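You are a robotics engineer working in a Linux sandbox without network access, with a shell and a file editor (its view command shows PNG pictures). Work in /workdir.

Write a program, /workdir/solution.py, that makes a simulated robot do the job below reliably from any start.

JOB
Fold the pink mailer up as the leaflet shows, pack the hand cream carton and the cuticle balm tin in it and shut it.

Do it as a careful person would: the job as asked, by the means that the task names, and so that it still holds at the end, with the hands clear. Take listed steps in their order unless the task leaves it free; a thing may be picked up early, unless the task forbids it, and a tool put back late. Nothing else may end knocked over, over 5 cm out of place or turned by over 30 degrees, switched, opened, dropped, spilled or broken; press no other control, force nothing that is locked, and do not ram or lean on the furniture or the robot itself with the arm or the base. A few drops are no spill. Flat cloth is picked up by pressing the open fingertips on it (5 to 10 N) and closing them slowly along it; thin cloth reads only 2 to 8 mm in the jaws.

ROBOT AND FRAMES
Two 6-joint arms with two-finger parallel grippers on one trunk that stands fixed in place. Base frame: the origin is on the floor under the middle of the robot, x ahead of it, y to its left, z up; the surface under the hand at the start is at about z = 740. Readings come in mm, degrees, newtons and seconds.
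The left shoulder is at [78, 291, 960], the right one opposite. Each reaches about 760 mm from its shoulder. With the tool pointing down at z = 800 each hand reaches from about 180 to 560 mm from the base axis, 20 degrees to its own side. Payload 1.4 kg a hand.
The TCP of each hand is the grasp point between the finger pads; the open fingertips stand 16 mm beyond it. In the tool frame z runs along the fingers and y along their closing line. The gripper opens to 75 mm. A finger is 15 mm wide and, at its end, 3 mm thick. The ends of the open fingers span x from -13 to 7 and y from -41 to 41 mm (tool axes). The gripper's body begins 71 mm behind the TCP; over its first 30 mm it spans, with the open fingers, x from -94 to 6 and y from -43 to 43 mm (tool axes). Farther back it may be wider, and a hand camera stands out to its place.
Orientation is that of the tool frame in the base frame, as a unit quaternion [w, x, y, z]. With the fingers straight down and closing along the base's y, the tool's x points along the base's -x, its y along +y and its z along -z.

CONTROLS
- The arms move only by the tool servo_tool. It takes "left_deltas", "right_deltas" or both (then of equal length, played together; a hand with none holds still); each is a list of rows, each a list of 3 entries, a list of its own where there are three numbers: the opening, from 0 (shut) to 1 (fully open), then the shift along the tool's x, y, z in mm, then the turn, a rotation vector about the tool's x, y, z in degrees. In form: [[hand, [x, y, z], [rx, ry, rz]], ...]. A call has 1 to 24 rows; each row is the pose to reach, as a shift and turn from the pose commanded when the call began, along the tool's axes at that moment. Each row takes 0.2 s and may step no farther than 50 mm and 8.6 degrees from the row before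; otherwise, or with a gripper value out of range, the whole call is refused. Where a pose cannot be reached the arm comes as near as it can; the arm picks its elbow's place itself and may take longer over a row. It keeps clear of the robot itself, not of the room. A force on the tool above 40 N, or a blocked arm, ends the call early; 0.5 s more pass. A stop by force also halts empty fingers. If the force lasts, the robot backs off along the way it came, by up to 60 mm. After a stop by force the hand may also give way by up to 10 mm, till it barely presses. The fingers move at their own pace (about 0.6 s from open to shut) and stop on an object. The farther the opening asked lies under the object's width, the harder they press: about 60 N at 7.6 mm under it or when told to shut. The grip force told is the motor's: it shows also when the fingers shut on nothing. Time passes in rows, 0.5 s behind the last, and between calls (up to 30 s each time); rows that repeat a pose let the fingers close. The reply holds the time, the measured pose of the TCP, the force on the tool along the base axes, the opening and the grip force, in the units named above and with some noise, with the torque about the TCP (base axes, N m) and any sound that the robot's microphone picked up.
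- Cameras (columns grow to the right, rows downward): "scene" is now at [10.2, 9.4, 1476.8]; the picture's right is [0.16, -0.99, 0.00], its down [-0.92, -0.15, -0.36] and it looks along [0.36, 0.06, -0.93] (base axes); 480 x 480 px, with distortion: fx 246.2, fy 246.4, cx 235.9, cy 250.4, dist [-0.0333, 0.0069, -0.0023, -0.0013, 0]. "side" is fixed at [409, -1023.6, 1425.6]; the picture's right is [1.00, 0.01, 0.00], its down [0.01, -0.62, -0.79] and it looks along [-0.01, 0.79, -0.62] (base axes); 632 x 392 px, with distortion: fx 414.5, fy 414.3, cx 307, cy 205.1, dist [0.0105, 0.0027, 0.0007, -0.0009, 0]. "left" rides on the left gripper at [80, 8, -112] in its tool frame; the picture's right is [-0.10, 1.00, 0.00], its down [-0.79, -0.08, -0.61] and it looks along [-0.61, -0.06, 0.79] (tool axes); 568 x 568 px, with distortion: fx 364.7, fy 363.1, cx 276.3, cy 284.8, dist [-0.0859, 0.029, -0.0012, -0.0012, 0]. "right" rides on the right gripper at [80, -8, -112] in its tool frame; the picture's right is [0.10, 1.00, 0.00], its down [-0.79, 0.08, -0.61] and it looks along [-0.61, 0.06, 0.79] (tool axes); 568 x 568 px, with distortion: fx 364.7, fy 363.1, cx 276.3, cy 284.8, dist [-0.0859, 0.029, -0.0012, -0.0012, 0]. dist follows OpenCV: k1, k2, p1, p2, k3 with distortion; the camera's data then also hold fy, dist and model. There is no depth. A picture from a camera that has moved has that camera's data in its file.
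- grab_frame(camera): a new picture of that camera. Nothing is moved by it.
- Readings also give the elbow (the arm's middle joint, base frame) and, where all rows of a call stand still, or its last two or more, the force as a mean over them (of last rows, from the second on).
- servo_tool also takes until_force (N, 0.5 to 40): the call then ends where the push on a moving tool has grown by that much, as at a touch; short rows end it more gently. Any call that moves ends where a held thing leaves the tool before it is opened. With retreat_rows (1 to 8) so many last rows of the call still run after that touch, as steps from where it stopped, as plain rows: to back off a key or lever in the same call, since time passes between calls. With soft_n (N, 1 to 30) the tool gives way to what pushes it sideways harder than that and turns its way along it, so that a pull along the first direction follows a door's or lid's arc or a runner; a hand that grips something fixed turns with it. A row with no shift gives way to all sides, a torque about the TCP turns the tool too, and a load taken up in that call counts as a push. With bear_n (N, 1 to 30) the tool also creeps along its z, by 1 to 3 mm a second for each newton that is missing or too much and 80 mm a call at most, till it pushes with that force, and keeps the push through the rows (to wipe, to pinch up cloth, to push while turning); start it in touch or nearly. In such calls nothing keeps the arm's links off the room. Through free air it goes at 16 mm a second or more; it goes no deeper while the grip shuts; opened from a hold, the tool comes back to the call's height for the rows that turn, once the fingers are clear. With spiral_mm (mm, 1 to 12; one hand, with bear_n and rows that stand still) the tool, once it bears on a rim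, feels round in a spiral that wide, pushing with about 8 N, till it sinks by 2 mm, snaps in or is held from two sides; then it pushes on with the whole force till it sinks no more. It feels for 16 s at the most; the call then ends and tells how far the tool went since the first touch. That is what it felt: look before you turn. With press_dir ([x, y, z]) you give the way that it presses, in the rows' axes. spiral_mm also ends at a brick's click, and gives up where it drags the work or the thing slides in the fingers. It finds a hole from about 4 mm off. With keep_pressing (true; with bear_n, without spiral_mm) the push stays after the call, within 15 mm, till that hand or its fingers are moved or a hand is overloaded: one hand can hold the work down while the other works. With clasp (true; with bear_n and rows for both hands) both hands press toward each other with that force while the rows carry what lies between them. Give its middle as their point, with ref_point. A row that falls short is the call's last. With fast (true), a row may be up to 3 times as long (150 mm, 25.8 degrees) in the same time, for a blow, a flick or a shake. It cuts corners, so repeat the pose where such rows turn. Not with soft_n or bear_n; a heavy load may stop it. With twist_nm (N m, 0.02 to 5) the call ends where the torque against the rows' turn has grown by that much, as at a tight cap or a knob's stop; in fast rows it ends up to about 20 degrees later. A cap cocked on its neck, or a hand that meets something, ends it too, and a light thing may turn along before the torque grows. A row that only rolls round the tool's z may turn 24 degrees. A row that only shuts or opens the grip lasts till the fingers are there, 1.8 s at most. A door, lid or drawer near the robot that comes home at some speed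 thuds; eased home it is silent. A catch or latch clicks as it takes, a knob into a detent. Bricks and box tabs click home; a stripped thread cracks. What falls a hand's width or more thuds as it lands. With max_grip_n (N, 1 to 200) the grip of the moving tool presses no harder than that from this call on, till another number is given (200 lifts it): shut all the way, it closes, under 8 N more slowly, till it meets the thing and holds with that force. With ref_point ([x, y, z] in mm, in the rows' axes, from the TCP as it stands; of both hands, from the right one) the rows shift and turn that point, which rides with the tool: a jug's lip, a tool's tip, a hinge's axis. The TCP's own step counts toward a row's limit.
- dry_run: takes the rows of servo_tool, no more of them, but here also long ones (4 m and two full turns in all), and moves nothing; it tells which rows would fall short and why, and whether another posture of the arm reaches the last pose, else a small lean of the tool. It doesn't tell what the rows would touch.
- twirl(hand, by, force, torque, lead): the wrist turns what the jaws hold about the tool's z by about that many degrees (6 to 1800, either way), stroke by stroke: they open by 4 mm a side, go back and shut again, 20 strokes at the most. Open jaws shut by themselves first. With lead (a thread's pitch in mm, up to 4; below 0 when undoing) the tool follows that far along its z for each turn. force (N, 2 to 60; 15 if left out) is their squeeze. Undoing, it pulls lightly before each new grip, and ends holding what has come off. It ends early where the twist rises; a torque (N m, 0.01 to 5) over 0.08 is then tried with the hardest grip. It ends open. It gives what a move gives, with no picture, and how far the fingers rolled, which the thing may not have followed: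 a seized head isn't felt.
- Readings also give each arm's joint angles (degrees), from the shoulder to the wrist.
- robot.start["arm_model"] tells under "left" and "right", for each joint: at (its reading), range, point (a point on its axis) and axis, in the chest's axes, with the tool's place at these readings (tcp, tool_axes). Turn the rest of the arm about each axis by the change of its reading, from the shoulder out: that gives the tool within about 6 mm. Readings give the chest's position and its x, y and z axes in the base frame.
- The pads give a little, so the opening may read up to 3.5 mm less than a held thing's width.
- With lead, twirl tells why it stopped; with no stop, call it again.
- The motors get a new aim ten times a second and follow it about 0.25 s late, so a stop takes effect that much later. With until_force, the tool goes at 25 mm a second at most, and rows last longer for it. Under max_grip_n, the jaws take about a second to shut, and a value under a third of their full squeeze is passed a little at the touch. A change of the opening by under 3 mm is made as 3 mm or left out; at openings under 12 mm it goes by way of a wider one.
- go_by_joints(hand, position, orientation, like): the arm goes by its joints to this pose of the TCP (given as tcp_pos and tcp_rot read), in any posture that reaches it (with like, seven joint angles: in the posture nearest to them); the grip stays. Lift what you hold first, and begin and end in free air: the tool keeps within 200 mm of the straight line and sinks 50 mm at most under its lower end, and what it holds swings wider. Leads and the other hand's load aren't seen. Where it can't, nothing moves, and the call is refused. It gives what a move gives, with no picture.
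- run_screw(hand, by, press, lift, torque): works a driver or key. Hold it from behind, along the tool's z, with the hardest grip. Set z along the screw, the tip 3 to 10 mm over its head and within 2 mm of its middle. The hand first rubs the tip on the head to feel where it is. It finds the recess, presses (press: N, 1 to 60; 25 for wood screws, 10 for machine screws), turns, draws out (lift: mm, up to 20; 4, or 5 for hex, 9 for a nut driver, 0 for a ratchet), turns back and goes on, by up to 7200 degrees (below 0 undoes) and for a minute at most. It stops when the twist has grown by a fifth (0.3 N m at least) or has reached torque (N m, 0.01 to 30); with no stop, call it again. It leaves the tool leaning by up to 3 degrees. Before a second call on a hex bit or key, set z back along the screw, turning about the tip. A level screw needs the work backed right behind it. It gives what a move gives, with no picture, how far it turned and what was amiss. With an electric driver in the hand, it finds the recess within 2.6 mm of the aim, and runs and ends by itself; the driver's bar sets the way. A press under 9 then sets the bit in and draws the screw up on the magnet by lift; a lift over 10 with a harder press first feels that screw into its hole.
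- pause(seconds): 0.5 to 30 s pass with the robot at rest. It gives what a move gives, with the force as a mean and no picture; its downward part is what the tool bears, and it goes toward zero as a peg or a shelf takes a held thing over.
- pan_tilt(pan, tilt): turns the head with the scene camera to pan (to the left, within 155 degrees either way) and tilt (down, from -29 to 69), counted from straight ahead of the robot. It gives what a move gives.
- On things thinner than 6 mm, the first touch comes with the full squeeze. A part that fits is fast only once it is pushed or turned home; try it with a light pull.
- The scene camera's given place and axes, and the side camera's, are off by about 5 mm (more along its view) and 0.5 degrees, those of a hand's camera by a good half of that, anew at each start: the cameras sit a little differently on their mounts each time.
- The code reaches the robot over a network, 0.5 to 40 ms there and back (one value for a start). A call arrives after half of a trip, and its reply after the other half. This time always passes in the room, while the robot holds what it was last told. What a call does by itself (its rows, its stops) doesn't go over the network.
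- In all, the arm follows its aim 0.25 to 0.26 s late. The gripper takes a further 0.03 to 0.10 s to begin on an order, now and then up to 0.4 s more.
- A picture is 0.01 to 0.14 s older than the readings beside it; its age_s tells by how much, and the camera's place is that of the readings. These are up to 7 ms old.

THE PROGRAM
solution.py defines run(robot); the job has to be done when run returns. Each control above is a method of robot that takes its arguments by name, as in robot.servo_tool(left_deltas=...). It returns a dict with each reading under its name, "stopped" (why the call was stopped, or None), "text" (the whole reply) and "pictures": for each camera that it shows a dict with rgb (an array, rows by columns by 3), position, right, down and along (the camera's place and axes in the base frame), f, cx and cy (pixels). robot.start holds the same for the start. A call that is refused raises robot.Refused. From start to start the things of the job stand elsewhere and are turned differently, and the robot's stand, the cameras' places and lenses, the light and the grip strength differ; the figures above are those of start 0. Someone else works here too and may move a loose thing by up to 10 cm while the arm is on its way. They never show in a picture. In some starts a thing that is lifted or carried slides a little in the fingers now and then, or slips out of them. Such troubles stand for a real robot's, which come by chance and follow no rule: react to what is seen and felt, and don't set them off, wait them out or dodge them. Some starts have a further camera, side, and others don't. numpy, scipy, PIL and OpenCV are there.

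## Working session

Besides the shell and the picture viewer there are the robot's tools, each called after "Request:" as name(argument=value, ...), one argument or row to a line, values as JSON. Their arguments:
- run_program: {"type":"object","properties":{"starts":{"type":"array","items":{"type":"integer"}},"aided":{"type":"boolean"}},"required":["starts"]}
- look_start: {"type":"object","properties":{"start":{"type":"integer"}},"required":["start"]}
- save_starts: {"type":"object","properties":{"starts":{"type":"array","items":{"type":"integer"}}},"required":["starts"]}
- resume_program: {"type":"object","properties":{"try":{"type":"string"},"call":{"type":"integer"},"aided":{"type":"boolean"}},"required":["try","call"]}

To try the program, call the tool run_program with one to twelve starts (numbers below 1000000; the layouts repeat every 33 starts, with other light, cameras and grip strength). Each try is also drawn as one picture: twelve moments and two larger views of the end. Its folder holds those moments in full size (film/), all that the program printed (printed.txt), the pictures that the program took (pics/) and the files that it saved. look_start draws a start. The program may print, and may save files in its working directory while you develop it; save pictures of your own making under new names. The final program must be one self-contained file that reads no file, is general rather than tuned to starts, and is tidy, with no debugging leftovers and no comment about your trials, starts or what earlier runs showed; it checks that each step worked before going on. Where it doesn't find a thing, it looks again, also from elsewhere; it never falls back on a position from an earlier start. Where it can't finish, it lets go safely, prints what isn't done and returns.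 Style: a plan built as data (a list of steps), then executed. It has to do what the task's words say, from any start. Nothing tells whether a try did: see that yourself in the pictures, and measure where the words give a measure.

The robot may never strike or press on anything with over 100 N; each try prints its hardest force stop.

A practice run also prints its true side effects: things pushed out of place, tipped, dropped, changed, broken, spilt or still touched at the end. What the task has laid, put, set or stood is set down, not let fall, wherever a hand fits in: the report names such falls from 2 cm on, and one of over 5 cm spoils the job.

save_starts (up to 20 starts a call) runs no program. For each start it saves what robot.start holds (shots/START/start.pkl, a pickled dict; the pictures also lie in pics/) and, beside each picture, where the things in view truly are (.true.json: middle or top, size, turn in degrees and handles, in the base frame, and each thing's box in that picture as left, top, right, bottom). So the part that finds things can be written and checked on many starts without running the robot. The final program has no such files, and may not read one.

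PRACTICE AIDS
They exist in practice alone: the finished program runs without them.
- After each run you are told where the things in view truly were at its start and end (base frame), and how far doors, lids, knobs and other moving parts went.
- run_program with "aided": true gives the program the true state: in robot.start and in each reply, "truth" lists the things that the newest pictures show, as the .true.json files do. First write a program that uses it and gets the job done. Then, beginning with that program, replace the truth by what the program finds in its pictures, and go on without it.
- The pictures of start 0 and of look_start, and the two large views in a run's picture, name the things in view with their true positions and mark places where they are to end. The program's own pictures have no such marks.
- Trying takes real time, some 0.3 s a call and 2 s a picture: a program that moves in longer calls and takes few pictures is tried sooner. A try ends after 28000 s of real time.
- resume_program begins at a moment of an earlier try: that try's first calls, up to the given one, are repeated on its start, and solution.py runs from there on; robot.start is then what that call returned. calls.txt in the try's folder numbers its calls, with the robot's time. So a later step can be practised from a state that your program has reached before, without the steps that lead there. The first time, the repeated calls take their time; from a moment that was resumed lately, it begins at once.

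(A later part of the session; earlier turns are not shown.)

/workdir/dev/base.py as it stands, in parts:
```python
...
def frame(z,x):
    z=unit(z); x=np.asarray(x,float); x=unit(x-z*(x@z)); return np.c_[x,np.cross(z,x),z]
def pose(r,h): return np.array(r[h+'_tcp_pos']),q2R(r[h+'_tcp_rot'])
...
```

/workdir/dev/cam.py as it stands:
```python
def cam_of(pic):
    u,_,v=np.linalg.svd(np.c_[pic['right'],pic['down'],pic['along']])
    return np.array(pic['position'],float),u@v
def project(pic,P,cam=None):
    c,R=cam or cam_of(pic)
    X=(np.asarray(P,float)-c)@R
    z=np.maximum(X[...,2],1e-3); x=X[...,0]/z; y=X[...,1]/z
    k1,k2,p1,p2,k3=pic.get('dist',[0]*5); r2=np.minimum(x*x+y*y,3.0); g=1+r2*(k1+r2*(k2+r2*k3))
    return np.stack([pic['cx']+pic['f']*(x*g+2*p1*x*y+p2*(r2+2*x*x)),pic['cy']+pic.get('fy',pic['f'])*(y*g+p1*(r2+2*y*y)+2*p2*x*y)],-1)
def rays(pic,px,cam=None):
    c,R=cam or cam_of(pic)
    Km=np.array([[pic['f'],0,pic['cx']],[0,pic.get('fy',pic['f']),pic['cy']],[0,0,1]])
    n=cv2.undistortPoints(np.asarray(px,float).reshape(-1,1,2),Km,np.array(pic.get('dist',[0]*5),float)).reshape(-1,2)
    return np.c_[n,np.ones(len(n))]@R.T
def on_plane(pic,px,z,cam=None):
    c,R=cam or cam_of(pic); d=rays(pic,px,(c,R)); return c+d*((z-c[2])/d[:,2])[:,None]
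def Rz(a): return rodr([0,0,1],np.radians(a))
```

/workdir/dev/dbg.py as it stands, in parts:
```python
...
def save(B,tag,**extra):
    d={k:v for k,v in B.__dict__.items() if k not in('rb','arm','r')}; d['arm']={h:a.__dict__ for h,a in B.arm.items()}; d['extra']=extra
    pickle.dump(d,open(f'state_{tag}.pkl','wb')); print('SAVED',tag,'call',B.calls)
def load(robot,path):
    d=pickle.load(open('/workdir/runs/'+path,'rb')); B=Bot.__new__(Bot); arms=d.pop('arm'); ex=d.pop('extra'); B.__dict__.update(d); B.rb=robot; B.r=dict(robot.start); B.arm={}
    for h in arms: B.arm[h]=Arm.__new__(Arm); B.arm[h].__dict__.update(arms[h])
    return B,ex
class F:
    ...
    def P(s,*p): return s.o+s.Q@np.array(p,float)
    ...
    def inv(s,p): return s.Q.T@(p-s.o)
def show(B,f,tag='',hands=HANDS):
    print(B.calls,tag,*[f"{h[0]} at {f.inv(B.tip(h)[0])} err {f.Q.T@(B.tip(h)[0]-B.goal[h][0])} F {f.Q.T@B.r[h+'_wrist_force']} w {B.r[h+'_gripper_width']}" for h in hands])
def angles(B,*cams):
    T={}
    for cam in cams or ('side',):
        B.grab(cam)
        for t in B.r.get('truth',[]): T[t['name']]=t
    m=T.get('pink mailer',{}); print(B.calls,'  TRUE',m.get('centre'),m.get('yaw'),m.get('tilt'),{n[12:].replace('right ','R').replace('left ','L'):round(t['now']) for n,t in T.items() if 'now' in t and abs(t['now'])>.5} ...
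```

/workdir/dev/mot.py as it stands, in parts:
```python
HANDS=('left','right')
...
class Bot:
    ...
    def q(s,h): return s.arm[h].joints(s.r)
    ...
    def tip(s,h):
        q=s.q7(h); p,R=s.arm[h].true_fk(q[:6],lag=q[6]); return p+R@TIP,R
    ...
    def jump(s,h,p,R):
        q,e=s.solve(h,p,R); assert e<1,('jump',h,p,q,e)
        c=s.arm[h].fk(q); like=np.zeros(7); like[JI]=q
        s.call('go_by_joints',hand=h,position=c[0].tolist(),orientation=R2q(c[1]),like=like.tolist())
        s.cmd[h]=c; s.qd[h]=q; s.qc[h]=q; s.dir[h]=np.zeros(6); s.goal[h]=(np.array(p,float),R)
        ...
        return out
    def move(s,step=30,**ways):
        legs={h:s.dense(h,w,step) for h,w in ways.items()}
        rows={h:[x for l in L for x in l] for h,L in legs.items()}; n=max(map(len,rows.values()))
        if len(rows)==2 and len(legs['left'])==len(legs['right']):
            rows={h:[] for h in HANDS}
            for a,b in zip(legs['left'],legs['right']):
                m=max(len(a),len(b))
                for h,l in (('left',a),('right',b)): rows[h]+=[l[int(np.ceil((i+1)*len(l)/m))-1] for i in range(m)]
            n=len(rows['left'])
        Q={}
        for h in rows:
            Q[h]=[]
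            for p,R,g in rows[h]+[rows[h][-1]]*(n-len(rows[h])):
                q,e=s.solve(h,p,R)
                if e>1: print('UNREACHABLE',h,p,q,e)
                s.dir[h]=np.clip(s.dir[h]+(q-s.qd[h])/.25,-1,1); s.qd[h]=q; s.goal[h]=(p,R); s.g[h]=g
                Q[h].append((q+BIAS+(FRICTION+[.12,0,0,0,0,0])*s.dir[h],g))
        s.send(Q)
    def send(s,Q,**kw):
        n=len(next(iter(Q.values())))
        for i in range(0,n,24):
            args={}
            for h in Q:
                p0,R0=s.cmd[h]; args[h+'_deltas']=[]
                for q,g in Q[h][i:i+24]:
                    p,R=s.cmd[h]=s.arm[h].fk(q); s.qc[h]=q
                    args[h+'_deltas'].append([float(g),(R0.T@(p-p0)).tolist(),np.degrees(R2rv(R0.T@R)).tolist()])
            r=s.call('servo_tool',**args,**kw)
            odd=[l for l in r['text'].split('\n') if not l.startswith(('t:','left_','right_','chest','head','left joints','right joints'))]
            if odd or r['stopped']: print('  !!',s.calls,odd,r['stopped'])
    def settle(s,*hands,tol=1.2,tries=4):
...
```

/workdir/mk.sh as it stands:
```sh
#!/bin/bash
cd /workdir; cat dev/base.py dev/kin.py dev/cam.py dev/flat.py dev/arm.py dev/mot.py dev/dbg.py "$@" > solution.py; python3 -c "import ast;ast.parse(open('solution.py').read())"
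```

Request:
run_program(
  starts=[32],
  aided=true,
)

```text
start 32: the program ran to its end; ended at 22 s after 30 calls; force stops 0; side effects: ac box is still touched; picture: runs/007_start32/film.png
truly, at the start (base frame, mm): pink mailer middle [424.0, -33.0, 741.0], turned -81.0 degrees; hand cream carton middle [510.0, 248.0, 750.0], turned -178.0 degrees; pink mailer inside top [427.0, -32.0, 743.0], turned -81.0 degrees; cuticle balm tin middle [546.0, -325.0, 749.0], turned -139.0 degrees; pink mailer left inner wall middle [393.0, 159.0, 741.0], turned to 0.0 degrees (shut 90.0, open 0.0); pink mailer right inner wall middle [454.0, -224.0, 741.0], turned to 0.0 degrees (shut 90.0, open 0.0); pink mailer left wall top middle [399.0, 125.0, 741.0], turned to 0.0 degrees (shut 90.0, open 0.0); pink mailer right wall top middle [448.0, -191.0, 741.0], turned to 0.0 degrees (shut 90.0, open 0.0); pink mailer right front ear middle [356.0, -160.0, 741.0], turned to -0.0 degrees (shut 90.0, open 0.0)
truly, at the end (base frame, mm): pink mailer middle [424.0, -33.0, 741.0], turned -81.0 degrees; hand cream carton middle [510.0, 248.0, 750.0], turned -178.0 degrees; cuticle balm tin middle [546.0, -325.0, 749.0], turned -139.0 degrees; pink mailer left outer wall middle [404.0, 91.0, 741.0], turned to 0.0 degrees (shut 90.0, open 0.0); pink mailer front wall middle [337.0, -47.0, 742.0], turned to 0.0 degrees (shut 90.0, open 0.0); pink mailer left wall top middle [399.0, 125.0, 742.0], turned to -0.0 degrees (shut 90.0, open 0.0); pink mailer right front ear middle [356.0, -160.0, 742.0], turned to -0.0 degrees (shut 90.0, open 0.0); pink mailer left back ear middle [491.0, 94.0, 741.0], turned to 0.0 degrees (shut 90.0, open 0.0);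 pink mailer left front ear middle [320.0, 67.0, 742.0], turned to 0.0 degrees (shut 90.0, open 0.0); pink mailer right outer wall middle [443.0, -156.0, 742.0], turned to 0.0 degrees (shut 90.0, open 0.0); pink mailer left inner wall middle [394.0, 159.0, 742.0], turned to -0.0 degrees (shut 90.0, open 0.0); pink mailer back wall middle [511.0, -19.0, 741.0], turned to 0.0 degrees (shut 90.0, open 0.0); pink mailer right wall top middle [449.0, -191.0, 742.0], turned to -0.0 degrees (shut 90.0, open 0.0); pink mailer right inner wall middle [454.0, -225.0, 742.0], turned to -0.0 degrees (shut 90.0, open 0.0); pink mailer right back ear middle [527.0, -133.0, 742.0], turned to -0.0 degrees (shut 90.0, open 0.0); pink mailer left lid wing middle [580.0, 98.0, 742.0], turned to 0.0 degrees (shut 90.0, open 0.0)
truly, parts that move: pink mailer left inner wall turns from 90 (shut) to 0 (open) degrees: 0 at the start, 0 to 0 on the way, -0 at the end; pink mailer right inner wall turns from 90 (shut) to 0 (open) degrees: 0 at the start, 0 to 0 on the way, -0 at the end; pink mailer left wall top turns from 90 (shut) to 0 (open) degrees: 0 at the start, 0 to 0 on the way, -0 at the end; pink mailer right wall top turns from 90 (shut) to 0 (open) degrees: 0 at the start, 0 to 0 on the way, -0 at the end; pink mailer right front ear turns from 90 (shut) to 0 (open) degrees: -0 at the start, -0 to -0 on the way, -0 at the end; pink mailer front wall turns from 90 (shut) to 0 (open) degrees: 0 at the start, 0 to 0 on the way, 0 at the end; pink mailer right outer wall turns from 90 (shut) to 0 (open) degrees: -0 at the start, -0 to -0 on the way, 0 at the end; pink mailer left front ear turns from 90 (shut) to 0 (open) degrees: -0 at the start, -0 to -0 on the way, 0 at the end
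3  l at [-70.4  -1.7  14.6] err [-0.4 -1.7 -0.4] F [-0.7 -0.9  2.4] w 0.0 r at [  44.3 -137.    13.4] err [-0.7 -2.  -1.6] F [ 1.7 -0.6  2. ] w 74.9
7  l at [-71.   -0.3  14.6] err [-1.  -0.3 -0.4] F [ 1.3  1.5 -1.5] w 0.0 r at [  47.2 -135.5   14.9] err [ 2.2 -0.5 -0.1] F [-3.7  2.6 -2.5] w 74.9
8 5 l at [-71.7  -0.5   5.9] err [-1.7 -0.5  0.9] F [-1.5 -1.6  3.6] w 0.0
9 0 l at [-70.9  -1.6   5.4] err [-0.9 -1.6  5.4] F [-3.  -1.4  6.3] w 0.0
10 -5 l at [-72.   -0.7   5.1] err [-2.  -0.7 10.1] F [-2.9 -2.4  8.3] w 0.0
11 -10 l at [-70.7  -2.    4.5] err [-0.7 -2.  14.5] F [-5.3 -3.8 11.1] w 0.0
12 -15 l at [-71.   -1.5   4.2] err [-1.  -1.5 19.2] F [-4.7 -2.7 13.3] w 0.0
13 (10, array([  45. , -131. ,    9.7])) r at [ 45.  -93.9  14.9] err [ 0.  -1.  -0.3] F [ 1.9 -3.4  1.6] w 74.9
14 (4, array([  44.9, -130.8,    3.6])) r at [ 44.9 -93.7   8.8] err [-0.1 -0.8 -0.4] F [ 1.5 -1.7  2.6] w 74.9
15 (0, array([  44.3, -129.9,    0.4])) r at [ 44.3 -92.8   5.7] err [-0.7  0.1  0.4] F [-0.3 -0.7  4.2] w 74.9
16 (-3, array([  44.4, -129.9,    0.2])) r at [ 44.4 -92.7   5.5] err [-0.6  0.1  3.2] F [-0.3 -1.2  5.5] w 74.9
SAVED a call 16
17 (-122, array([  44.4, -129.2,   -0.8])) r at [ 44.4 -92.    4.4] err [-0.6 -7.2  2.2] F [ 0.4 -3.9  4.5] w 74.9
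18 (-116, array([  44.7, -128.9,   -1.6])) r at [ 44.7 -91.8   3.6] err [ -0.3 -12.9   1.4] F [ 0.8 -5.8  4.9] w 74.9
19 (-110, array([  44.8, -128.6,   -2.5])) r at [ 44.8 -91.4   2.7] err [ -0.2 -18.6   0.5] F [-0.6 -5.9  4.3] w 74.9
20   TRUE [424.0, -33.0, 741.0] -81.0 0 {}
21 (-109, array([  44.2, -116. ,    3.4])) r at [ 44.2 -78.9   8.6] err [-0.8 -7.  -1.6] F [-1.3 -1.  -0.6] w 74.9
22   TRUE [424.0, -33.0, 741.0] -81.0 0 {}
23 (-108, array([  41.4, -111.1,   10.7])) r at [ 41.4 -74.   15.9] err [-3.6 -3.1 -1.3] F [ 0.6  0.3 -1.2] w 74.9
24   TRUE [424.0, -33.0, 741.0] -81.0 0 {}
25 (-104, array([  41. , -106.4,   18.3])) r at [ 41.  -69.3  23.5] err [-4.  -2.4 -1.7] F [-0.3 -0.4 -2.5] w 74.9
26   TRUE [424.0, -33.0, 741.0] -81.0 0 {}
27 (-95, array([ 42.4, -97.1,  28.3])) r at [ 42.4 -59.9  33.5] err [-2.6 -2.1 -1.7] F [ 0.3 -1.2 -1.2] w 74.9
28   TRUE [424.0, -33.0, 741.0] -81.0 0 {}
30   TRUE [424.0, -33.0, 741.0] -81.0 0 {}
SAVED b call 30
```

```bash
cd /workdir; cat >> dev/dbg.py <<'E'
def sd(a): return np.sin(np.radians(a))
def cd(a): return np.cos(np.radians(a))
def begin(robot,s):
    B=Bot(robot); cal,bp=pickle.load(open(f'/workdir/dev/cal{s}.pkl','rb'))
    for h in HANDS: B.arm[h].cal=cal[h]; B.goal[h]=B.tip(h)
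    return B,F(bp),bp
E
cat > dev/e1.py <<'E'
def run(robot):
    B,f,bp=begin(robot,32)
    def W(vi,z,t,w):
        # inner pad tip at (vi,z); tilt t lifts the outer finger
        R=f.R([0,-sd(t),-cd(t)],[1,0,0]); y=R[:,1]*np.sign(R[:,1]@f.Q[:,1])
        return (f.P(30,vi,z)-y*w/2,R,w/75)
    B.jump('right',*W(-49,120,-2,75)[:2])
    B.move(right=[W(-49,12,-2,75)]); B.settle('right'); show(B,f,'',['right'])
    B.move(right=[W(-49,-10,-2,75)],step=5); show(B,f,'',['right'])
    save(B,'a',bp=bp)
    B.move(right=[W(-50,-10,-2,66),W(-50,-10,-2,66),W(-50,-10,-2,66)]); show(B,f,'',['right']); angles(B,'right')
    for t,w in ((6,62),(12,58),(14,50),(10,35),(5,20),(0,10)):
        B.move(right=[W(-50,-10,t,w),W(-50,-10,t,w)],step=8); show(B,f,(t,w,B.r['right_grip_force']),['right']); angles(B,'right')
    save(B,'b',bp=bp)
    B.move(right=[W(-50,-10,0,60),W(-50,-10,0,60),W(-50,-10,0,60)]); angles(B,'right')
    B.move(right=[W(-50,100,0,60)]); angles(B,'right','side')
E
./mk.sh dev/e1.py
```

```text
(no output)
```

Request:
run_program(
  starts=[32],
  aided=true,
)

```text
start 32: the program ran to its end; ended at 16 s after 22 calls; force stops 0; side effects: none; picture: runs/008_start32/film.png
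truly, at the start (base frame, mm): pink mailer middle [424.0, -33.0, 741.0], turned -81.0 degrees; hand cream carton middle [510.0, 248.0, 750.0], turned -178.0 degrees; pink mailer inside top [427.0, -32.0, 743.0], turned -81.0 degrees; cuticle balm tin middle [546.0, -325.0, 749.0], turned -139.0 degrees; pink mailer left inner wall middle [393.0, 159.0, 741.0], turned to 0.0 degrees (shut 90.0, open 0.0); pink mailer right inner wall middle [454.0, -224.0, 741.0], turned to 0.0 degrees (shut 90.0, open 0.0); pink mailer left wall top middle [399.0, 125.0, 741.0], turned to 0.0 degrees (shut 90.0, open 0.0); pink mailer right wall top middle [448.0, -191.0, 741.0], turned to 0.0 degrees (shut 90.0, open 0.0); pink mailer right front ear middle [356.0, -160.0, 741.0], turned to -0.0 degrees (shut 90.0, open 0.0)
truly, at the end (base frame, mm): pink mailer middle [426.0, -33.0, 742.0], turned -81.0 degrees; hand cream carton middle [510.0, 248.0, 750.0], turned -178.0 degrees; pink mailer inside top [430.0, -32.0, 743.0], turned -81.0 degrees; cuticle balm tin middle [546.0, -325.0, 749.0], turned -139.0 degrees; pink mailer front wall middle [339.0, -46.0, 742.0], turned to 0.1 degrees (shut 90.0, open 0.0); pink mailer right front ear middle [359.0, -160.0, 742.0], turned to 0.0 degrees (shut 90.0, open 0.0); pink mailer right outer wall middle [446.0, -156.0, 742.0], turned to 0.0 degrees (shut 90.0, open 0.0); pink mailer left front ear middle [322.0, 67.0, 742.0], turned to 0.0 degrees (shut 90.0, open 0.0); pink mailer right wall top middle [451.0, -190.0, 742.0], turned to -0.0 degrees (shut 90.0, open 0.0); pink mailer left outer wall middle [406.0, 91.0, 742.0], turned to 0.1 degrees (shut 90.0, open 0.0); pink mailer back wall middle [513.0, -19.0, 742.0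], turned to -0.0 degrees (shut 90.0, open 0.0); pink mailer right inner wall middle [457.0, -224.0, 742.0], turned to -0.0 degrees (shut 90.0, open 0.0); pink mailer right back ear middle [530.0, -132.0, 742.0], turned to 0.0 degrees (shut 90.0, open 0.0); pink mailer left wall top middle [401.0, 125.0, 742.0], turned to -0.0 degrees (shut 90.0, open 0.0); pink mailer left back ear middle [493.0, 95.0, 742.0], turned to 0.1 degrees (shut 90.0, open 0.0); pink mailer left inner wall middle [395.0, 159.0, 742.0], turned to -0.0 degrees (shut 90.0, open 0.0)
truly, parts that move: pink mailer left inner wall turns from 90 (shut) to 0 (open) degrees: 0 at the start, 0 to 0 on the way, -0 at the end; pink mailer right inner wall turns from 90 (shut) to 0 (open) degrees: 0 at the start, 0 to 0 on the way, -0 at the end; pink mailer left wall top turns from 90 (shut) to 0 (open) degrees: 0 at the start, 0 to 0 on the way, -0 at the end; pink mailer right wall top turns from 90 (shut) to 0 (open) degrees: 0 at the start, 0 to 0 on the way, -0 at the end; pink mailer right front ear turns from 90 (shut) to 0 (open) degrees: -0 at the start, -0 to -0 on the way, 0 at the end; pink mailer front wall turns from 90 (shut) to 0 (open) degrees: 0 at the start, 0 to 0.4 on the way, 0.1 at the end; pink mailer right outer wall turns from 90 (shut) to 0 (open) degrees: -0 at the start, -0 to -0 on the way, 0 at the end; pink mailer left front ear turns from 90 (shut) to 0 (open) degrees: -0 at the start, -0 to -0 on the way, 0 at the end
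2  r at [ 30.  -87.1  10. ] err [-0.  -0.7 -0.7] F [ 0.7 -0.5  2. ] w 74.9
3  r at [ 30.2 -87.7   1.1] err [ 0.2 -1.3 12.4] F [ 0.1 -2.1  9.6] w 74.9
SAVED a call 3
4  r at [ 30.  -86.5   1.2] err [-0.  -3.5 12.4] F [ 1.8 -5.8  7.5] w 66.6
5   TRUE [422.0, -33.0, 741.0] -81.0 0 {}
6 (6, 62, 0.0) r at [ 29.1 -85.    6.2] err [-0.9 -4.2 12.9] F [ 0.1 -3.4  7.4] w 60.8
7   TRUE [425.0, -32.0, 742.0] -81.0 0 {}
8 (12, 58, 0.3) r at [ 29.1 -83.5   8.8] err [-0.9 -5.2 12.8] F [ 1.  -5.   5.6] w 57.6
9   TRUE [425.0, -32.0, 742.0] -81.0 0 {}
10 (14, 50, 0.2) r at [ 29.1 -81.5   9.6] err [-0.9 -7.2 13.6] F [ 0.7 -5.2  5.9] w 50.0
11   TRUE [424.0, -32.0, 742.0] -81.0 0 {}
12 (10, 35, 0.1) r at [ 29.3 -75.7   7. ] err [-0.7 -8.5 13.9] F [-2.   0.   5.4] w 34.6
13   TRUE [422.0, -32.0, 742.0] -81.0 0 {}
14 (5, 20, 0.1) r at [ 28.1 -70.2   4.2] err [ -1.9 -10.2  13.4] F [-2.1  1.7  5.6] w 20.2
15   TRUE [421.0, -33.0, 742.0] -81.0 0 {}
16 (0, 10, 0.1) r at [ 28.4 -66.    3.1] err [ -1.6 -11.   13.1] F [-1.4 -0.5  6.4] w 9.7
17   TRUE [420.0, -33.0, 742.0] -81.0 0 {}
SAVED b call 17
19   TRUE [426.0, -33.0, 742.0] -81.0 0 {}
22   TRUE [426.0, -33.0, 742.0] -81.0 0 {}
```

```bash
cd /workdir; cat > mont.py <<'E'
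import sys,glob
from PIL import Image,ImageDraw
# mont.py dir pattern cols scale x0 y0 x1 y1 [first last]
d,pat,cols,sc=sys.argv[1],sys.argv[2],int(sys.argv[3]),float(sys.argv[4]); box=tuple(map(int,sys.argv[5:9])) if len(sys.argv)>8 and sys.argv[7]!='0' else None
fs=[f for f in sorted(glob.glob(f'runs/{d}/pics/*{pat}.png')) if '/000_' not in f]
if len(sys.argv)>9: fs=[fs[int(i)] for i in sys.argv[9].split(',')] if ',' in sys.argv[9] else eval('fs['+sys.argv[9]+']')
ims=[Image.open(f).crop(box) if box else Image.open(f) for f in fs]; ims=[i.resize((int(i.width*sc),int(i.height*sc)),Image.LANCZOS) for i in ims]
w=max(i.width for i in ims);h=max(i.height for i in ims); W=Image.new('RGB',(w*cols,h*((len(ims)+cols-1)//cols)))
for k,(i,f) in enumerate(zip(ims,fs)): ImageDraw.Draw(i).text((3,3),f.split('/')[-1][:-4],fill=(0,255,255)); W.paste(i,(k%cols*w,k//cols*h))
W.save('v.png'); print(W.size,len(fs))
E
python3 mont.py 008_start32 right 2 2.2 130 150 430 300 :4
```

```text
(1320, 660) 4
```

View /workdir/v.png

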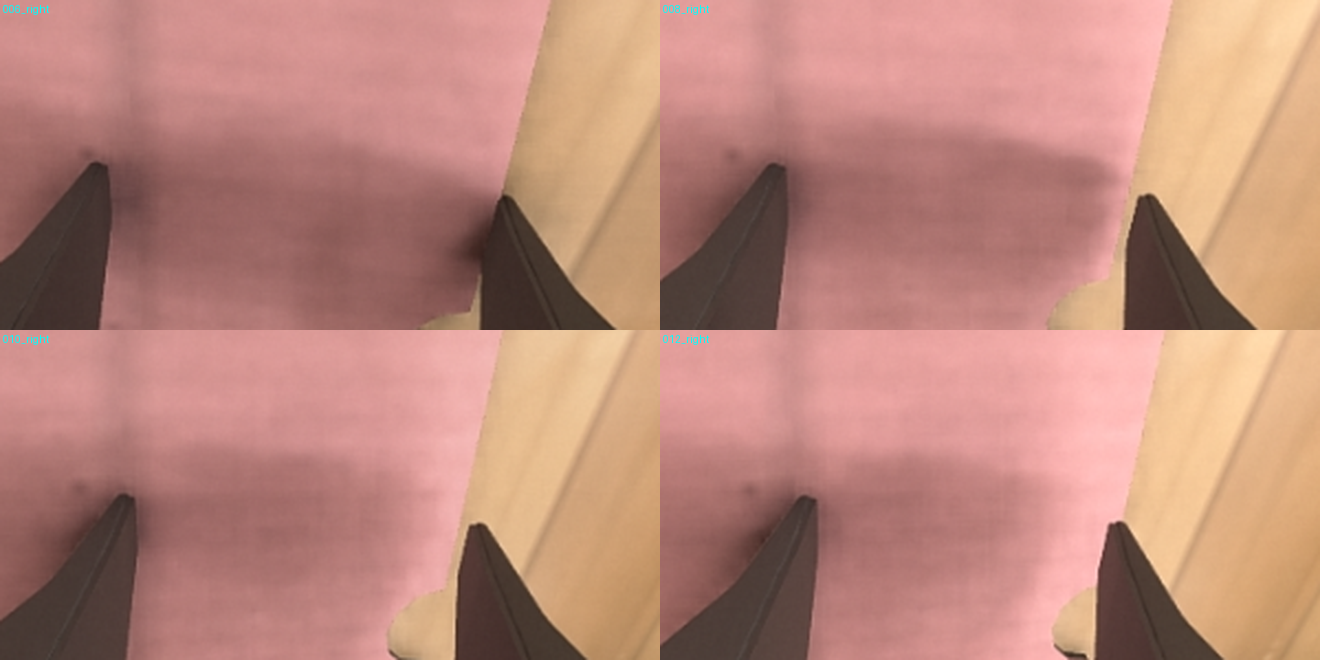

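```bash
cd /workdir; cat > dev/e1.py <<'E'
def run(robot):
    B,f,bp=begin(robot,32)
    def W(vi,z,t,w):
        # inner pad tip at (vi,z); tilt t lifts the outer finger
        R=f.R([0,-sd(t),-cd(t)],[1,0,0]); y=R[:,1]*np.sign(R[:,1]@f.Q[:,1])
        return (f.P(30,vi,z)-y*w/2,R,w/75)
    def tips():
        p,R=B.tip('right'); y=R[:,1]*np.sign(R[:,1]@f.Q[:,1])*B.r['right_gripper_width']/2
        print('   in',f.inv(p+y),'out',f.inv(p-y),'grip',B.r['right_grip_force'],'F',f.Q.T@B.r['right_wrist_force'])
    B.jump('right',*W(-47,120,0,75)[:2])
    B.move(right=[W(-47,12,0,75)]); B.settle('right'); tips()
    B.move(right=[W(-47,-20,0,75)],step=5); tips()
    save(B,'a',bp=bp)
    for w in (70,66,62):
        B.move(right=[W(-47-(75-w)/2,-20,0,w)]*3); tips()
    angles(B,'right')
    for t,w in ((2,62),(4,58),(7,54),(10,50)):
        B.move(right=[W(-52,-20,t,w)]*2,step=8); tips(); angles(B,'right')
    B.move(right=[W(-50,100,0,60)]); angles(B,'right')
E
./mk.sh dev/e1.py
```

```text
(no output)
```

Request:
run_program(
  starts=[32],
  aided=true,
)

```text
start 32: the program ran to its end; ended at 15 s after 18 calls; force stops 0; side effects: none; picture: runs/009_start32/film.png
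truly, at the start (base frame, mm): pink mailer middle [424.0, -33.0, 741.0], turned -81.0 degrees; hand cream carton middle [510.0, 248.0, 750.0], turned -178.0 degrees; pink mailer inside top [427.0, -32.0, 743.0], turned -81.0 degrees; cuticle balm tin middle [546.0, -325.0, 749.0], turned -139.0 degrees; pink mailer left inner wall middle [393.0, 159.0, 741.0], turned to 0.0 degrees (shut 90.0, open 0.0); pink mailer right inner wall middle [454.0, -224.0, 741.0], turned to 0.0 degrees (shut 90.0, open 0.0); pink mailer left wall top middle [399.0, 125.0, 741.0], turned to 0.0 degrees (shut 90.0, open 0.0); pink mailer right wall top middle [448.0, -191.0, 741.0], turned to 0.0 degrees (shut 90.0, open 0.0); pink mailer right front ear middle [356.0, -160.0, 741.0], turned to -0.0 degrees (shut 90.0, open 0.0)
truly, at the end (base frame, mm): pink mailer middle [433.0, -30.0, 742.0], turned -81.0 degrees; hand cream carton middle [510.0, 248.0, 750.0], turned -178.0 degrees; pink mailer inside top [437.0, -30.0, 743.0], turned -81.0 degrees; cuticle balm tin middle [546.0, -325.0, 749.0], turned -139.0 degrees; pink mailer front wall middle [347.0, -45.0, 742.0], turned to 0.0 degrees (shut 90.0, open 0.0); pink mailer right front ear middle [367.0, -158.0, 742.0], turned to 0.1 degrees (shut 90.0, open 0.0); pink mailer right outer wall middle [454.0, -154.0, 742.0], turned to 0.3 degrees (shut 90.0, open 0.0); pink mailer left front ear middle [329.0, 69.0, 742.0], turned to 0.2 degrees (shut 90.0, open 0.0); pink mailer right wall top middle [460.0, -188.0, 742.0], turned to -0.1 degrees (shut 90.0, open 0.0); pink mailer left outer wall middle [413.0, 93.0, 742.0], turned to 0.2 degrees (shut 90.0, open 0.0); pink mailer back wall middle [520.0, -16.0, 742.0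], turned to -0.0 degrees (shut 90.0, open 0.0); pink mailer right inner wall middle [465.0, -222.0, 742.0], turned to -0.0 degrees (shut 90.0, open 0.0); pink mailer right back ear middle [538.0, -129.0, 742.0], turned to 0.0 degrees (shut 90.0, open 0.0); pink mailer left wall top middle [407.0, 127.0, 742.0], turned to -0.0 degrees (shut 90.0, open 0.0); pink mailer left back ear middle [500.0, 97.0, 742.0], turned to 0.0 degrees (shut 90.0, open 0.0); pink mailer left inner wall middle [402.0, 161.0, 742.0], turned to -0.0 degrees (shut 90.0, open 0.0)
truly, parts that move: pink mailer left inner wall turns from 90 (shut) to 0 (open) degrees: 0 at the start, 0 to 0 on the way, -0 at the end; pink mailer right inner wall turns from 90 (shut) to 0 (open) degrees: 0 at the start, 0 to 0 on the way, -0 at the end; pink mailer left wall top turns from 90 (shut) to 0 (open) degrees: 0 at the start, 0 to 0 on the way, -0 at the end; pink mailer right wall top turns from 90 (shut) to 0 (open) degrees: 0 at the start, -0.1 to 0 on the way, -0.1 at the end; pink mailer right front ear turns from 90 (shut) to 0 (open) degrees: -0 at the start, -0 to 0.1 on the way, 0.1 at the end; pink mailer front wall turns from 90 (shut) to 0 (open) degrees: 0 at the start, 0 to 8.5 on the way, 0 at the end; pink mailer right outer wall turns from 90 (shut) to 0 (open) degrees: -0 at the start, -0 to 0.4 on the way, 0.3 at the end; pink mailer left front ear turns from 90 (shut) to 0 (open) degrees: -0 at the start, -0 to 0.2 on the way, 0.2 at the end
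   in [ 30.7 -46.7  11.2] out [  30.3 -121.6   11.2] grip 0.1 F [-0.5 -0.1  0. ]
   in [ 28.  -46.4   1.7] out [  27.9 -121.3    0.4] grip 0.1 F [ 0.5 -4.9 13.6]
SAVED a call 4
   in [ 28.3 -47.6   1.6] out [  28.2 -119.2    0.1] grip 11.5 F [ 0.9 -4.9 14.6]
   in [ 28.  -50.9   1.6] out [  27.8 -116.8    0.2] grip 1.8 F [-0.4 -3.9 13.1]
   in [ 28.5 -52.4   1.4] out [  28.2 -116.5    0.1] grip 12.1 F [-0.5 -3.3 13.6]
8   TRUE [426.0, -32.0, 742.0] -81.0 0 {}
   in [ 28.3 -51.7   1.7] out [  27.9 -115.7    3.1] grip 11.3 F [-0.2 -6.8 12.2]
10   TRUE [426.0, -32.0, 741.0] -81.0 0 {'front wall': 3}
   in [ 27.8 -54.    1.9] out [  27.6 -112.6    6. ] grip 2.7 F [-0.8 -6.1 12. ]
12   TRUE [429.0, -31.0, 741.0] -81.0 0 {'front wall': 6}
   in [ 27.6 -54.5   2.5] out [  27.5 -109.5    9.3] grip 8.5 F [ 0.2 -6.4 12.2]
14   TRUE [430.0, -31.0, 741.0] -81.0 0 {'front wall': 8}
   in [ 27.6 -56.3   2. ] out [  27.4 -105.4   11.3] grip 0.1 F [-0.4 -4.2 11.1]
16   TRUE [433.0, -30.0, 741.0] -81.0 0 {}
18   TRUE [433.0, -30.0, 742.0] -81.0 0 {}
```

```bash
cd /workdir; sed -i 's/def move(s,step=30,\*\*ways):/def move(s,step=30,kw={},**ways):/; s/^        s.send(Q)$/        s.send(Q,**kw)/' dev/mot.py; cat > dev/e1.py <<'E'
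def run(robot):
    B,f,bp=begin(robot,32)
    def W(vi,z,t,w,g=None):
        R=f.R([0,-sd(t),-cd(t)],[1,0,0]); y=R[:,1]*np.sign(R[:,1]@f.Q[:,1])
        return (f.P(30,vi,z)-y*w/2,R,w/75 if g is None else g)
    def tips():
        p,R=B.tip('right'); y=R[:,1]*np.sign(R[:,1]@f.Q[:,1])*B.r['right_gripper_width']/2
        print('   in',f.inv(p+y),'out',f.inv(p-y),'grip',B.r['right_grip_force'],'F',f.Q.T@B.r['right_wrist_force'])
    B.jump('right',*W(-47,120,0,75)[:2])
    B.move(right=[W(-47,12,0,75)]); B.settle('right'); tips()
    B.move(right=[W(-47,-20,0.5,75)],step=5); tips()
    B.move(right=[W(-47,-20,0.5,72,0)]*3,kw=dict(max_grip_n=5)); tips()
    angles(B,'right')
    for t in (4,10,20,30,40):
        B.move(right=[W(-47,-20,t,71,0)],step=8); tips(); angles(B,'right')
        save(B,t,bp=bp)
    B.move(right=[W(-47,-20,t,75)]*3); tips(); angles(B,'right')
    B.move(right=[W(-47,20,t,75)]); angles(B,'right')
E
./mk.sh dev/e1.py
```

```text
(no output)
```

Request:
run_program(
  starts=[32],
  aided=true,
)

```text
start 32: the program crashed; ended at 14 s after 16 calls; force stops 1, the hardest at 40 N; side effects: ac box front is still touched; picture: runs/010_start32/film.png
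truly, at the start (base frame, mm): pink mailer middle [424.0, -33.0, 741.0], turned -81.0 degrees; hand cream carton middle [510.0, 248.0, 750.0], turned -178.0 degrees; pink mailer inside top [427.0, -32.0, 743.0], turned -81.0 degrees; cuticle balm tin middle [546.0, -325.0, 749.0], turned -139.0 degrees; pink mailer left inner wall middle [393.0, 159.0, 741.0], turned to 0.0 degrees (shut 90.0, open 0.0); pink mailer right inner wall middle [454.0, -224.0, 741.0], turned to 0.0 degrees (shut 90.0, open 0.0); pink mailer left wall top middle [399.0, 125.0, 741.0], turned to 0.0 degrees (shut 90.0, open 0.0); pink mailer right wall top middle [448.0, -191.0, 741.0], turned to 0.0 degrees (shut 90.0, open 0.0); pink mailer right front ear middle [356.0, -160.0, 741.0], turned to -0.0 degrees (shut 90.0, open 0.0)
truly, at the end (base frame, mm): pink mailer middle [449.0, -10.0, 742.0], turned -82.0 degrees; hand cream carton middle [510.0, 248.0, 750.0], turned -178.0 degrees; pink mailer inside top [453.0, -10.0, 743.0], turned -82.0 degrees; cuticle balm tin middle [546.0, -325.0, 749.0], turned -139.0 degrees; pink mailer front wall middle [362.0, -22.0, 741.0], turned to 0.0 degrees (shut 90.0, open 0.0); pink mailer right front ear middle [378.0, -136.0, 742.0], turned to 0.1 degrees (shut 90.0, open 0.0); pink mailer right outer wall middle [466.0, -134.0, 742.0], turned to 0.0 degrees (shut 90.0, open 0.0); pink mailer right wall top middle [470.0, -169.0, 742.0], turned to -0.1 degrees (shut 90.0, open 0.0); pink mailer left front ear middle [348.0, 92.0, 742.0], turned to 0.0 degrees (shut 90.0, open 0.0); pink mailer back wall middle [537.0, 1.0, 742.0], turned to -0.1 degrees (shut 90.0, open 0.0); pink mailer right inner wall middle [475.0, -203.0, 742.0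], turned to -0.0 degrees (shut 90.0, open 0.0); pink mailer right back ear middle [550.0, -113.0, 742.0], turned to 0.0 degrees (shut 90.0, open 0.0); pink mailer left outer wall middle [433.0, 114.0, 742.0], turned to 0.0 degrees (shut 90.0, open 0.0); pink mailer left wall top middle [428.0, 148.0, 742.0], turned to 0.0 degrees (shut 90.0, open 0.0); pink mailer left back ear middle [520.0, 115.0, 742.0], turned to 0.0 degrees (shut 90.0, open 0.0); pink mailer left inner wall middle [424.0, 182.0, 742.0], turned to -0.1 degrees (shut 90.0, open 0.0)
truly, parts that move: pink mailer left inner wall turns from 90 (shut) to 0 (open) degrees: 0 at the start, -0.1 to 0 on the way, -0.1 at the end; pink mailer right inner wall turns from 90 (shut) to 0 (open) degrees: 0 at the start, 0 to 0 on the way, -0 at the end; pink mailer left wall top turns from 90 (shut) to 0 (open) degrees: 0 at the start, 0 to 0 on the way, 0 at the end; pink mailer right wall top turns from 90 (shut) to 0 (open) degrees: 0 at the start, -0.1 to 0 on the way, -0.1 at the end; pink mailer right front ear turns from 90 (shut) to 0 (open) degrees: -0 at the start, -0 to 0.1 on the way, 0.1 at the end; pink mailer front wall turns from 90 (shut) to 0 (open) degrees: 0 at the start, 0 to 0.1 on the way, 0 at the end; pink mailer right outer wall turns from 90 (shut) to 0 (open) degrees: -0 at the start, -0 to 0.1 on the way, 0 at the end; pink mailer left front ear turns from 90 (shut) to 0 (open) degrees: -0 at the start, -0 to -0 on the way, 0 at the end
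all 7
   in [ 27.4 -54.7   2.1] out [ 27.6 -87.2   6.4] grip 0.3 F [ 1.2 -4.8  8.7]
9   TRUE [420.0, -32.0, 741.0] -81.0 0 {}
SAVED 10 call 9
   in [ 27.2 -68.7   3.3] out [ 27.2 -68.7   3.3] grip 0.2 F [ 0.5 -2.4  4. ]
11   TRUE [413.0, -33.0, 742.0] -81.0 0 {}
SAVED 20 call 11
   in [ 28.3 -72.9   4. ] out [ 28.3 -72.9   4. ] grip 0.1 F [ 2.8 -7.9  4.1]
13   TRUE [410.0, -34.0, 742.0] -81.0 0 {}
SAVED 30 call 13
UNREACHABLE right [353.9 -70.3 739. ] [ 36.6  74.6  45.9  86.5  75.6 -63.4] 20.6544832717703
UNREACHABLE right [354.8 -70.1 740.3] [ 36.2  79.8  35.7  86.5  74.8 -64.3] 57.92896397810209
UNREACHABLE right [355.7 -70.  741.6] [ 35.8  86.9  20.9  86.5  74.1 -65.2] 78.87589105134899
UNREACHABLE right [356.6 -69.8 742.8] [ 35.4  81.2  29.3  86.5  73.4 -66. ] 151.8807947528395
  !! 14 ['stops so far: 1, the hardest at 40 N', 'stopped in row 4 (right hand): the force on the tool passed its limit at 40 N (the readings are from after the stop); the commanded pose is now the measured one'] stopped in row 4 (right hand): the force on the tool passed its limit at 40 N (the readings are from after the stop); the commanded pose is now the measured one
   in [ 13.6 -45.6   5.1] out [ 13.6 -45.6   5.1] grip 0.1 F [ 0.5 -0.9  1.2]
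15   TRUE [449.0, -10.0, 742.0] -82.0 0 {}
SAVED 40 call 15
UNREACHABLE right [355.  -70.1 744.1] [ 35.5  92.2   7.9  86.5  73.4 -65.8] 125.56715179707359
UNREACHABLE right [355.  -70.1 744.1] [ 35.5  80.6  30.3  86.5  73.3 -65.9] 151.17768955480156
UNREACHABLE right [355.  -70.1 744.1] [ 35.5  89.6  16.9  86.5  73.3 -65.9] 64.76051481803118
Traceback (most recent call last):
  File "solution.py", line 269, in run
    B.move(right=[W(-47,-20,t,75)]*3); tips(); angles(B,'right')
    ~~~~~~^^^^^^^^^^^^^^^^^^^^^^^^^^^
  File "solution.py", line 201, in move
    s.send(Q,**kw)
    ~~~~~~^^^^^^^^
  File "solution.py", line 211, in send
    r=s.call('servo_tool',**args,**kw)
  File "solution.py", line 164, in call
    r=getattr(s.rb,name)(**kw); s.calls+=1; s.r.update(r); return r
Refused: row 1 steps farther than a row can; nothing moved
```

```bash
cd /workdir; head -9 runs/010_start32/printed.txt
```

```text
   in [ 30.3 -47.6  11.6] out [  29.9 -122.5   11.7] grip 0.0 F [ 0.3 -1.1  2. ]
   in [ 29.  -49.9   1.5] out [  28.9 -124.4    1.8] grip 0.1 F [ 1.6 -7.  14.6]
   in [ 28.7 -50.1   1.8] out [  28.5 -119.2    1.6] grip 4.6 F [ 1.1 -5.8 11.8]
5   TRUE [423.0, -32.0, 741.0] -81.0 0 {}
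   in [ 28.3 -51.5   2.1] out [  28.3 -102.9    4.5] grip 0.0 F [ 0.2 -2.4  8.5]
7   TRUE [422.0, -32.0, 741.0] -81.0 0 {}
SAVED 4 call 7
   in [ 27.4 -54.7   2.1] out [ 27.6 -87.2   6.4] grip 0.3 F [ 1.2 -4.8  8.7]
9   TRUE [420.0, -32.0, 741.0] -81.0 0 {}
```

```bash
cd /workdir; python3 - <<'E'
s=open('dev/mot.py').read()
s=s.replace("if e>1: print('UNREACHABLE',h,p,q,e)","assert e<1,('UNREACHABLE',h,p,q,e)")
s=s.replace("            if odd or r['stopped']: print('  !!',s.calls,odd,r['stopped'])","""            if odd or r['stopped']: print('  !!',s.calls,odd)
            if r['stopped']:
                for h in Q: s.cmd[h]=pose(s.r,h); s.qc[h]=s.qd[h]=s.q(h); s.goal[h]=s.tip(h)
                return""")
open('dev/mot.py','w').write(s)
E
cat > dev/e1.py <<'E'
def run(robot):
    B,f,bp=begin(robot,32)
    RL=f.R([.5,0,-1],[-1,-.3,0]); t=6
    RR=f.R([0,sd(t),-cd(t)],[1,0,0])
    off=RR[:,1]*37.5*np.sign(RR[:,1]@f.Q[:,1])
    fp=lambda v,z:f.P(45,v,z)+off
    def sh(tag): print(B.calls,tag,f.inv(B.tip('right')[0]-off),f.Q.T@B.r['right_wrist_force'])
    B.jump('right',fp(-122,120),RR); B.jump('left',f.P(-70,-20,120),RL)
    B.move(left=[(f.P(-70,-20,15),RL,0)],right=[(fp(-122,10),RR,1)])
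    B.settle(*HANDS); sh('')
    B.move(left=[(f.P(-70,-20,-20),)],right=[(fp(-122,-4),)],step=5); sh('down')
    save(B,'a',bp=bp)
    for v,z in ((-110,-3),(-95,-2),(-95,1),(-95,4)): B.move(right=[(fp(v,z),)],step=3); sh((v,z))
    for a in (15,25,40,55):
        B.move(right=[(fp(-56.5-40*cd(a),40*sd(a)),)],step=3); sh(a); angles(B,'right'); save(B,a,bp=bp)
    p=B.tip('right')[0]; B.move(right=[(p+f.Q@[0,-20,20],)],step=5); angles(B,'right')
E
./mk.sh dev/e1.py
```

```text
(no output)
```

Request:
run_program(
  starts=[32],
  aided=true,
)

```text
start 32: the program crashed; ended at 2 s after 2 calls; force stops 0; side effects: none; picture: runs/011_start32/film.png
truly, at the start (base frame, mm): pink mailer middle [424.0, -33.0, 741.0], turned -81.0 degrees; hand cream carton middle [510.0, 248.0, 750.0], turned -178.0 degrees; pink mailer inside top [427.0, -32.0, 743.0], turned -81.0 degrees; cuticle balm tin middle [546.0, -325.0, 749.0], turned -139.0 degrees; pink mailer left inner wall middle [393.0, 159.0, 741.0], turned to 0.0 degrees (shut 90.0, open 0.0); pink mailer right inner wall middle [454.0, -224.0, 741.0], turned to 0.0 degrees (shut 90.0, open 0.0); pink mailer left wall top middle [399.0, 125.0, 741.0], turned to 0.0 degrees (shut 90.0, open 0.0); pink mailer right wall top middle [448.0, -191.0, 741.0], turned to 0.0 degrees (shut 90.0, open 0.0); pink mailer right front ear middle [356.0, -160.0, 741.0], turned to -0.0 degrees (shut 90.0, open 0.0)
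truly, at the end (base frame, mm): pink mailer middle [424.0, -33.0, 741.0], turned -81.0 degrees; hand cream carton middle [510.0, 248.0, 750.0], turned -178.0 degrees; pink mailer inside top [427.0, -32.0, 743.0], turned -81.0 degrees; cuticle balm tin middle [546.0, -325.0, 749.0], turned -139.0 degrees; pink mailer front wall middle [337.0, -46.0, 741.0], turned to 0.0 degrees (shut 90.0, open 0.0); pink mailer right front ear middle [356.0, -160.0, 741.0], turned to -0.0 degrees (shut 90.0, open 0.0); pink mailer right outer wall middle [443.0, -156.0, 741.0], turned to -0.0 degrees (shut 90.0, open 0.0); pink mailer right wall top middle [448.0, -191.0, 741.0], turned to 0.0 degrees (shut 90.0, open 0.0); pink mailer left front ear middle [320.0, 68.0, 741.0], turned to -0.0 degrees (shut 90.0, open 0.0); pink mailer right inner wall middle [454.0, -224.0, 741.0], turned to 0.0 degrees (shut 90.0, open 0.0); pink mailer back wall middle [511.0, -19.0, 741.0], turned to -0.0 degrees (shut 90.0, open 0.0); pink mailer right back ear middle [527.0, -133.0, 741.0], turned to 0.0 degrees (shut 90.0, open 0.0); pink mailer left outer wall middle [404.0, 91.0, 741.0], turned to -0.0 degrees (shut 90.0, open 0.0); pink mailer left wall top middle [399.0, 125.0, 741.0], turned to 0.0 degrees (shut 90.0, open 0.0); pink mailer left back ear middle [491.0, 94.0, 741.0], turned to 0.0 degrees (shut 90.0, open 0.0); pink mailer left inner wall middle [393.0, 159.0, 741.0], turned to 0.0 degrees (shut 90.0, open 0.0)
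truly, parts that move: pink mailer left inner wall turns from 90 (shut) to 0 (open) degrees: 0 at the start, 0 to 0 on the way, 0 at the end; pink mailer right inner wall turns from 90 (shut) to 0 (open) degrees: 0 at the start, 0 to 0 on the way, 0 at the end; pink mailer left wall top turns from 90 (shut) to 0 (open) degrees: 0 at the start, 0 to 0 on the way, 0 at the end; pink mailer right wall top turns from 90 (shut) to 0 (open) degrees: 0 at the start, 0 to 0 on the way, 0 at the end; pink mailer right front ear turns from 90 (shut) to 0 (open) degrees: -0 at the start, -0 to -0 on the way, -0 at the end; pink mailer front wall turns from 90 (shut) to 0 (open) degrees: 0 at the start, 0 to 0 on the way, 0 at the end; pink mailer right outer wall turns from 90 (shut) to 0 (open) degrees: -0 at the start, -0 to -0 on the way, -0 at the end; pink mailer left front ear turns from 90 (shut) to 0 (open) degrees: -0 at the start, -0 to -0 on the way, -0 at the end
Traceback (most recent call last):
  File "solution.py", line 263, in run
    B.jump('right',fp(-122,120),RR); B.jump('left',f.P(-70,-20,120),RL)
                                     ~~~~~~^^^^^^^^^^^^^^^^^^^^^^^^^^^^
  File "solution.py", line 175, in jump
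    s.call('go_by_joints',hand=h,position=c[0].tolist(),orientation=R2q(c[1]),like=like.tolist())
    ~~~~~~^^^^^^^^^^^^^^^^^^^^^^^^^^^^^^^^^^^^^^^^^^^^^^^^^^^^^^^^^^^^^^^^^^^^^^^^^^^^^^^^^^^^^^^
  File "solution.py", line 164, in call
    r=getattr(s.rb,name)(**kw); s.calls+=1; s.r.update(r); return r
Refused: it found no way there; nothing moved
```

```bash
cd /workdir; cat > dev/e1.py <<'E'
def run(robot):
    B,f,bp=begin(robot,32); D=frame([0,0,-1],[-1,0,0])
    B.jump('right',[380,-100,850],D); B.jump('left',[380,150,850],D)
    for g in (0,1):
        r=robot.dry_run(left_deltas=[[g,[0,-90-5*i,0],[0,0,0]] for i in range(24)],right_deltas=[[g,[0,0,0],[0,0,0]]]*24)
        print({k:v for k,v in r.items() if k!='pictures'})
    r=robot.dry_run(left_deltas=[[0,[0,-200,0],[0,0,0]],[0,[0,0,0],[0,0,0]],[0,[-500,0,0],[0,0,0]]]); print(r['text'])
E
./mk.sh dev/e1.py
```

```text
(no output)
```

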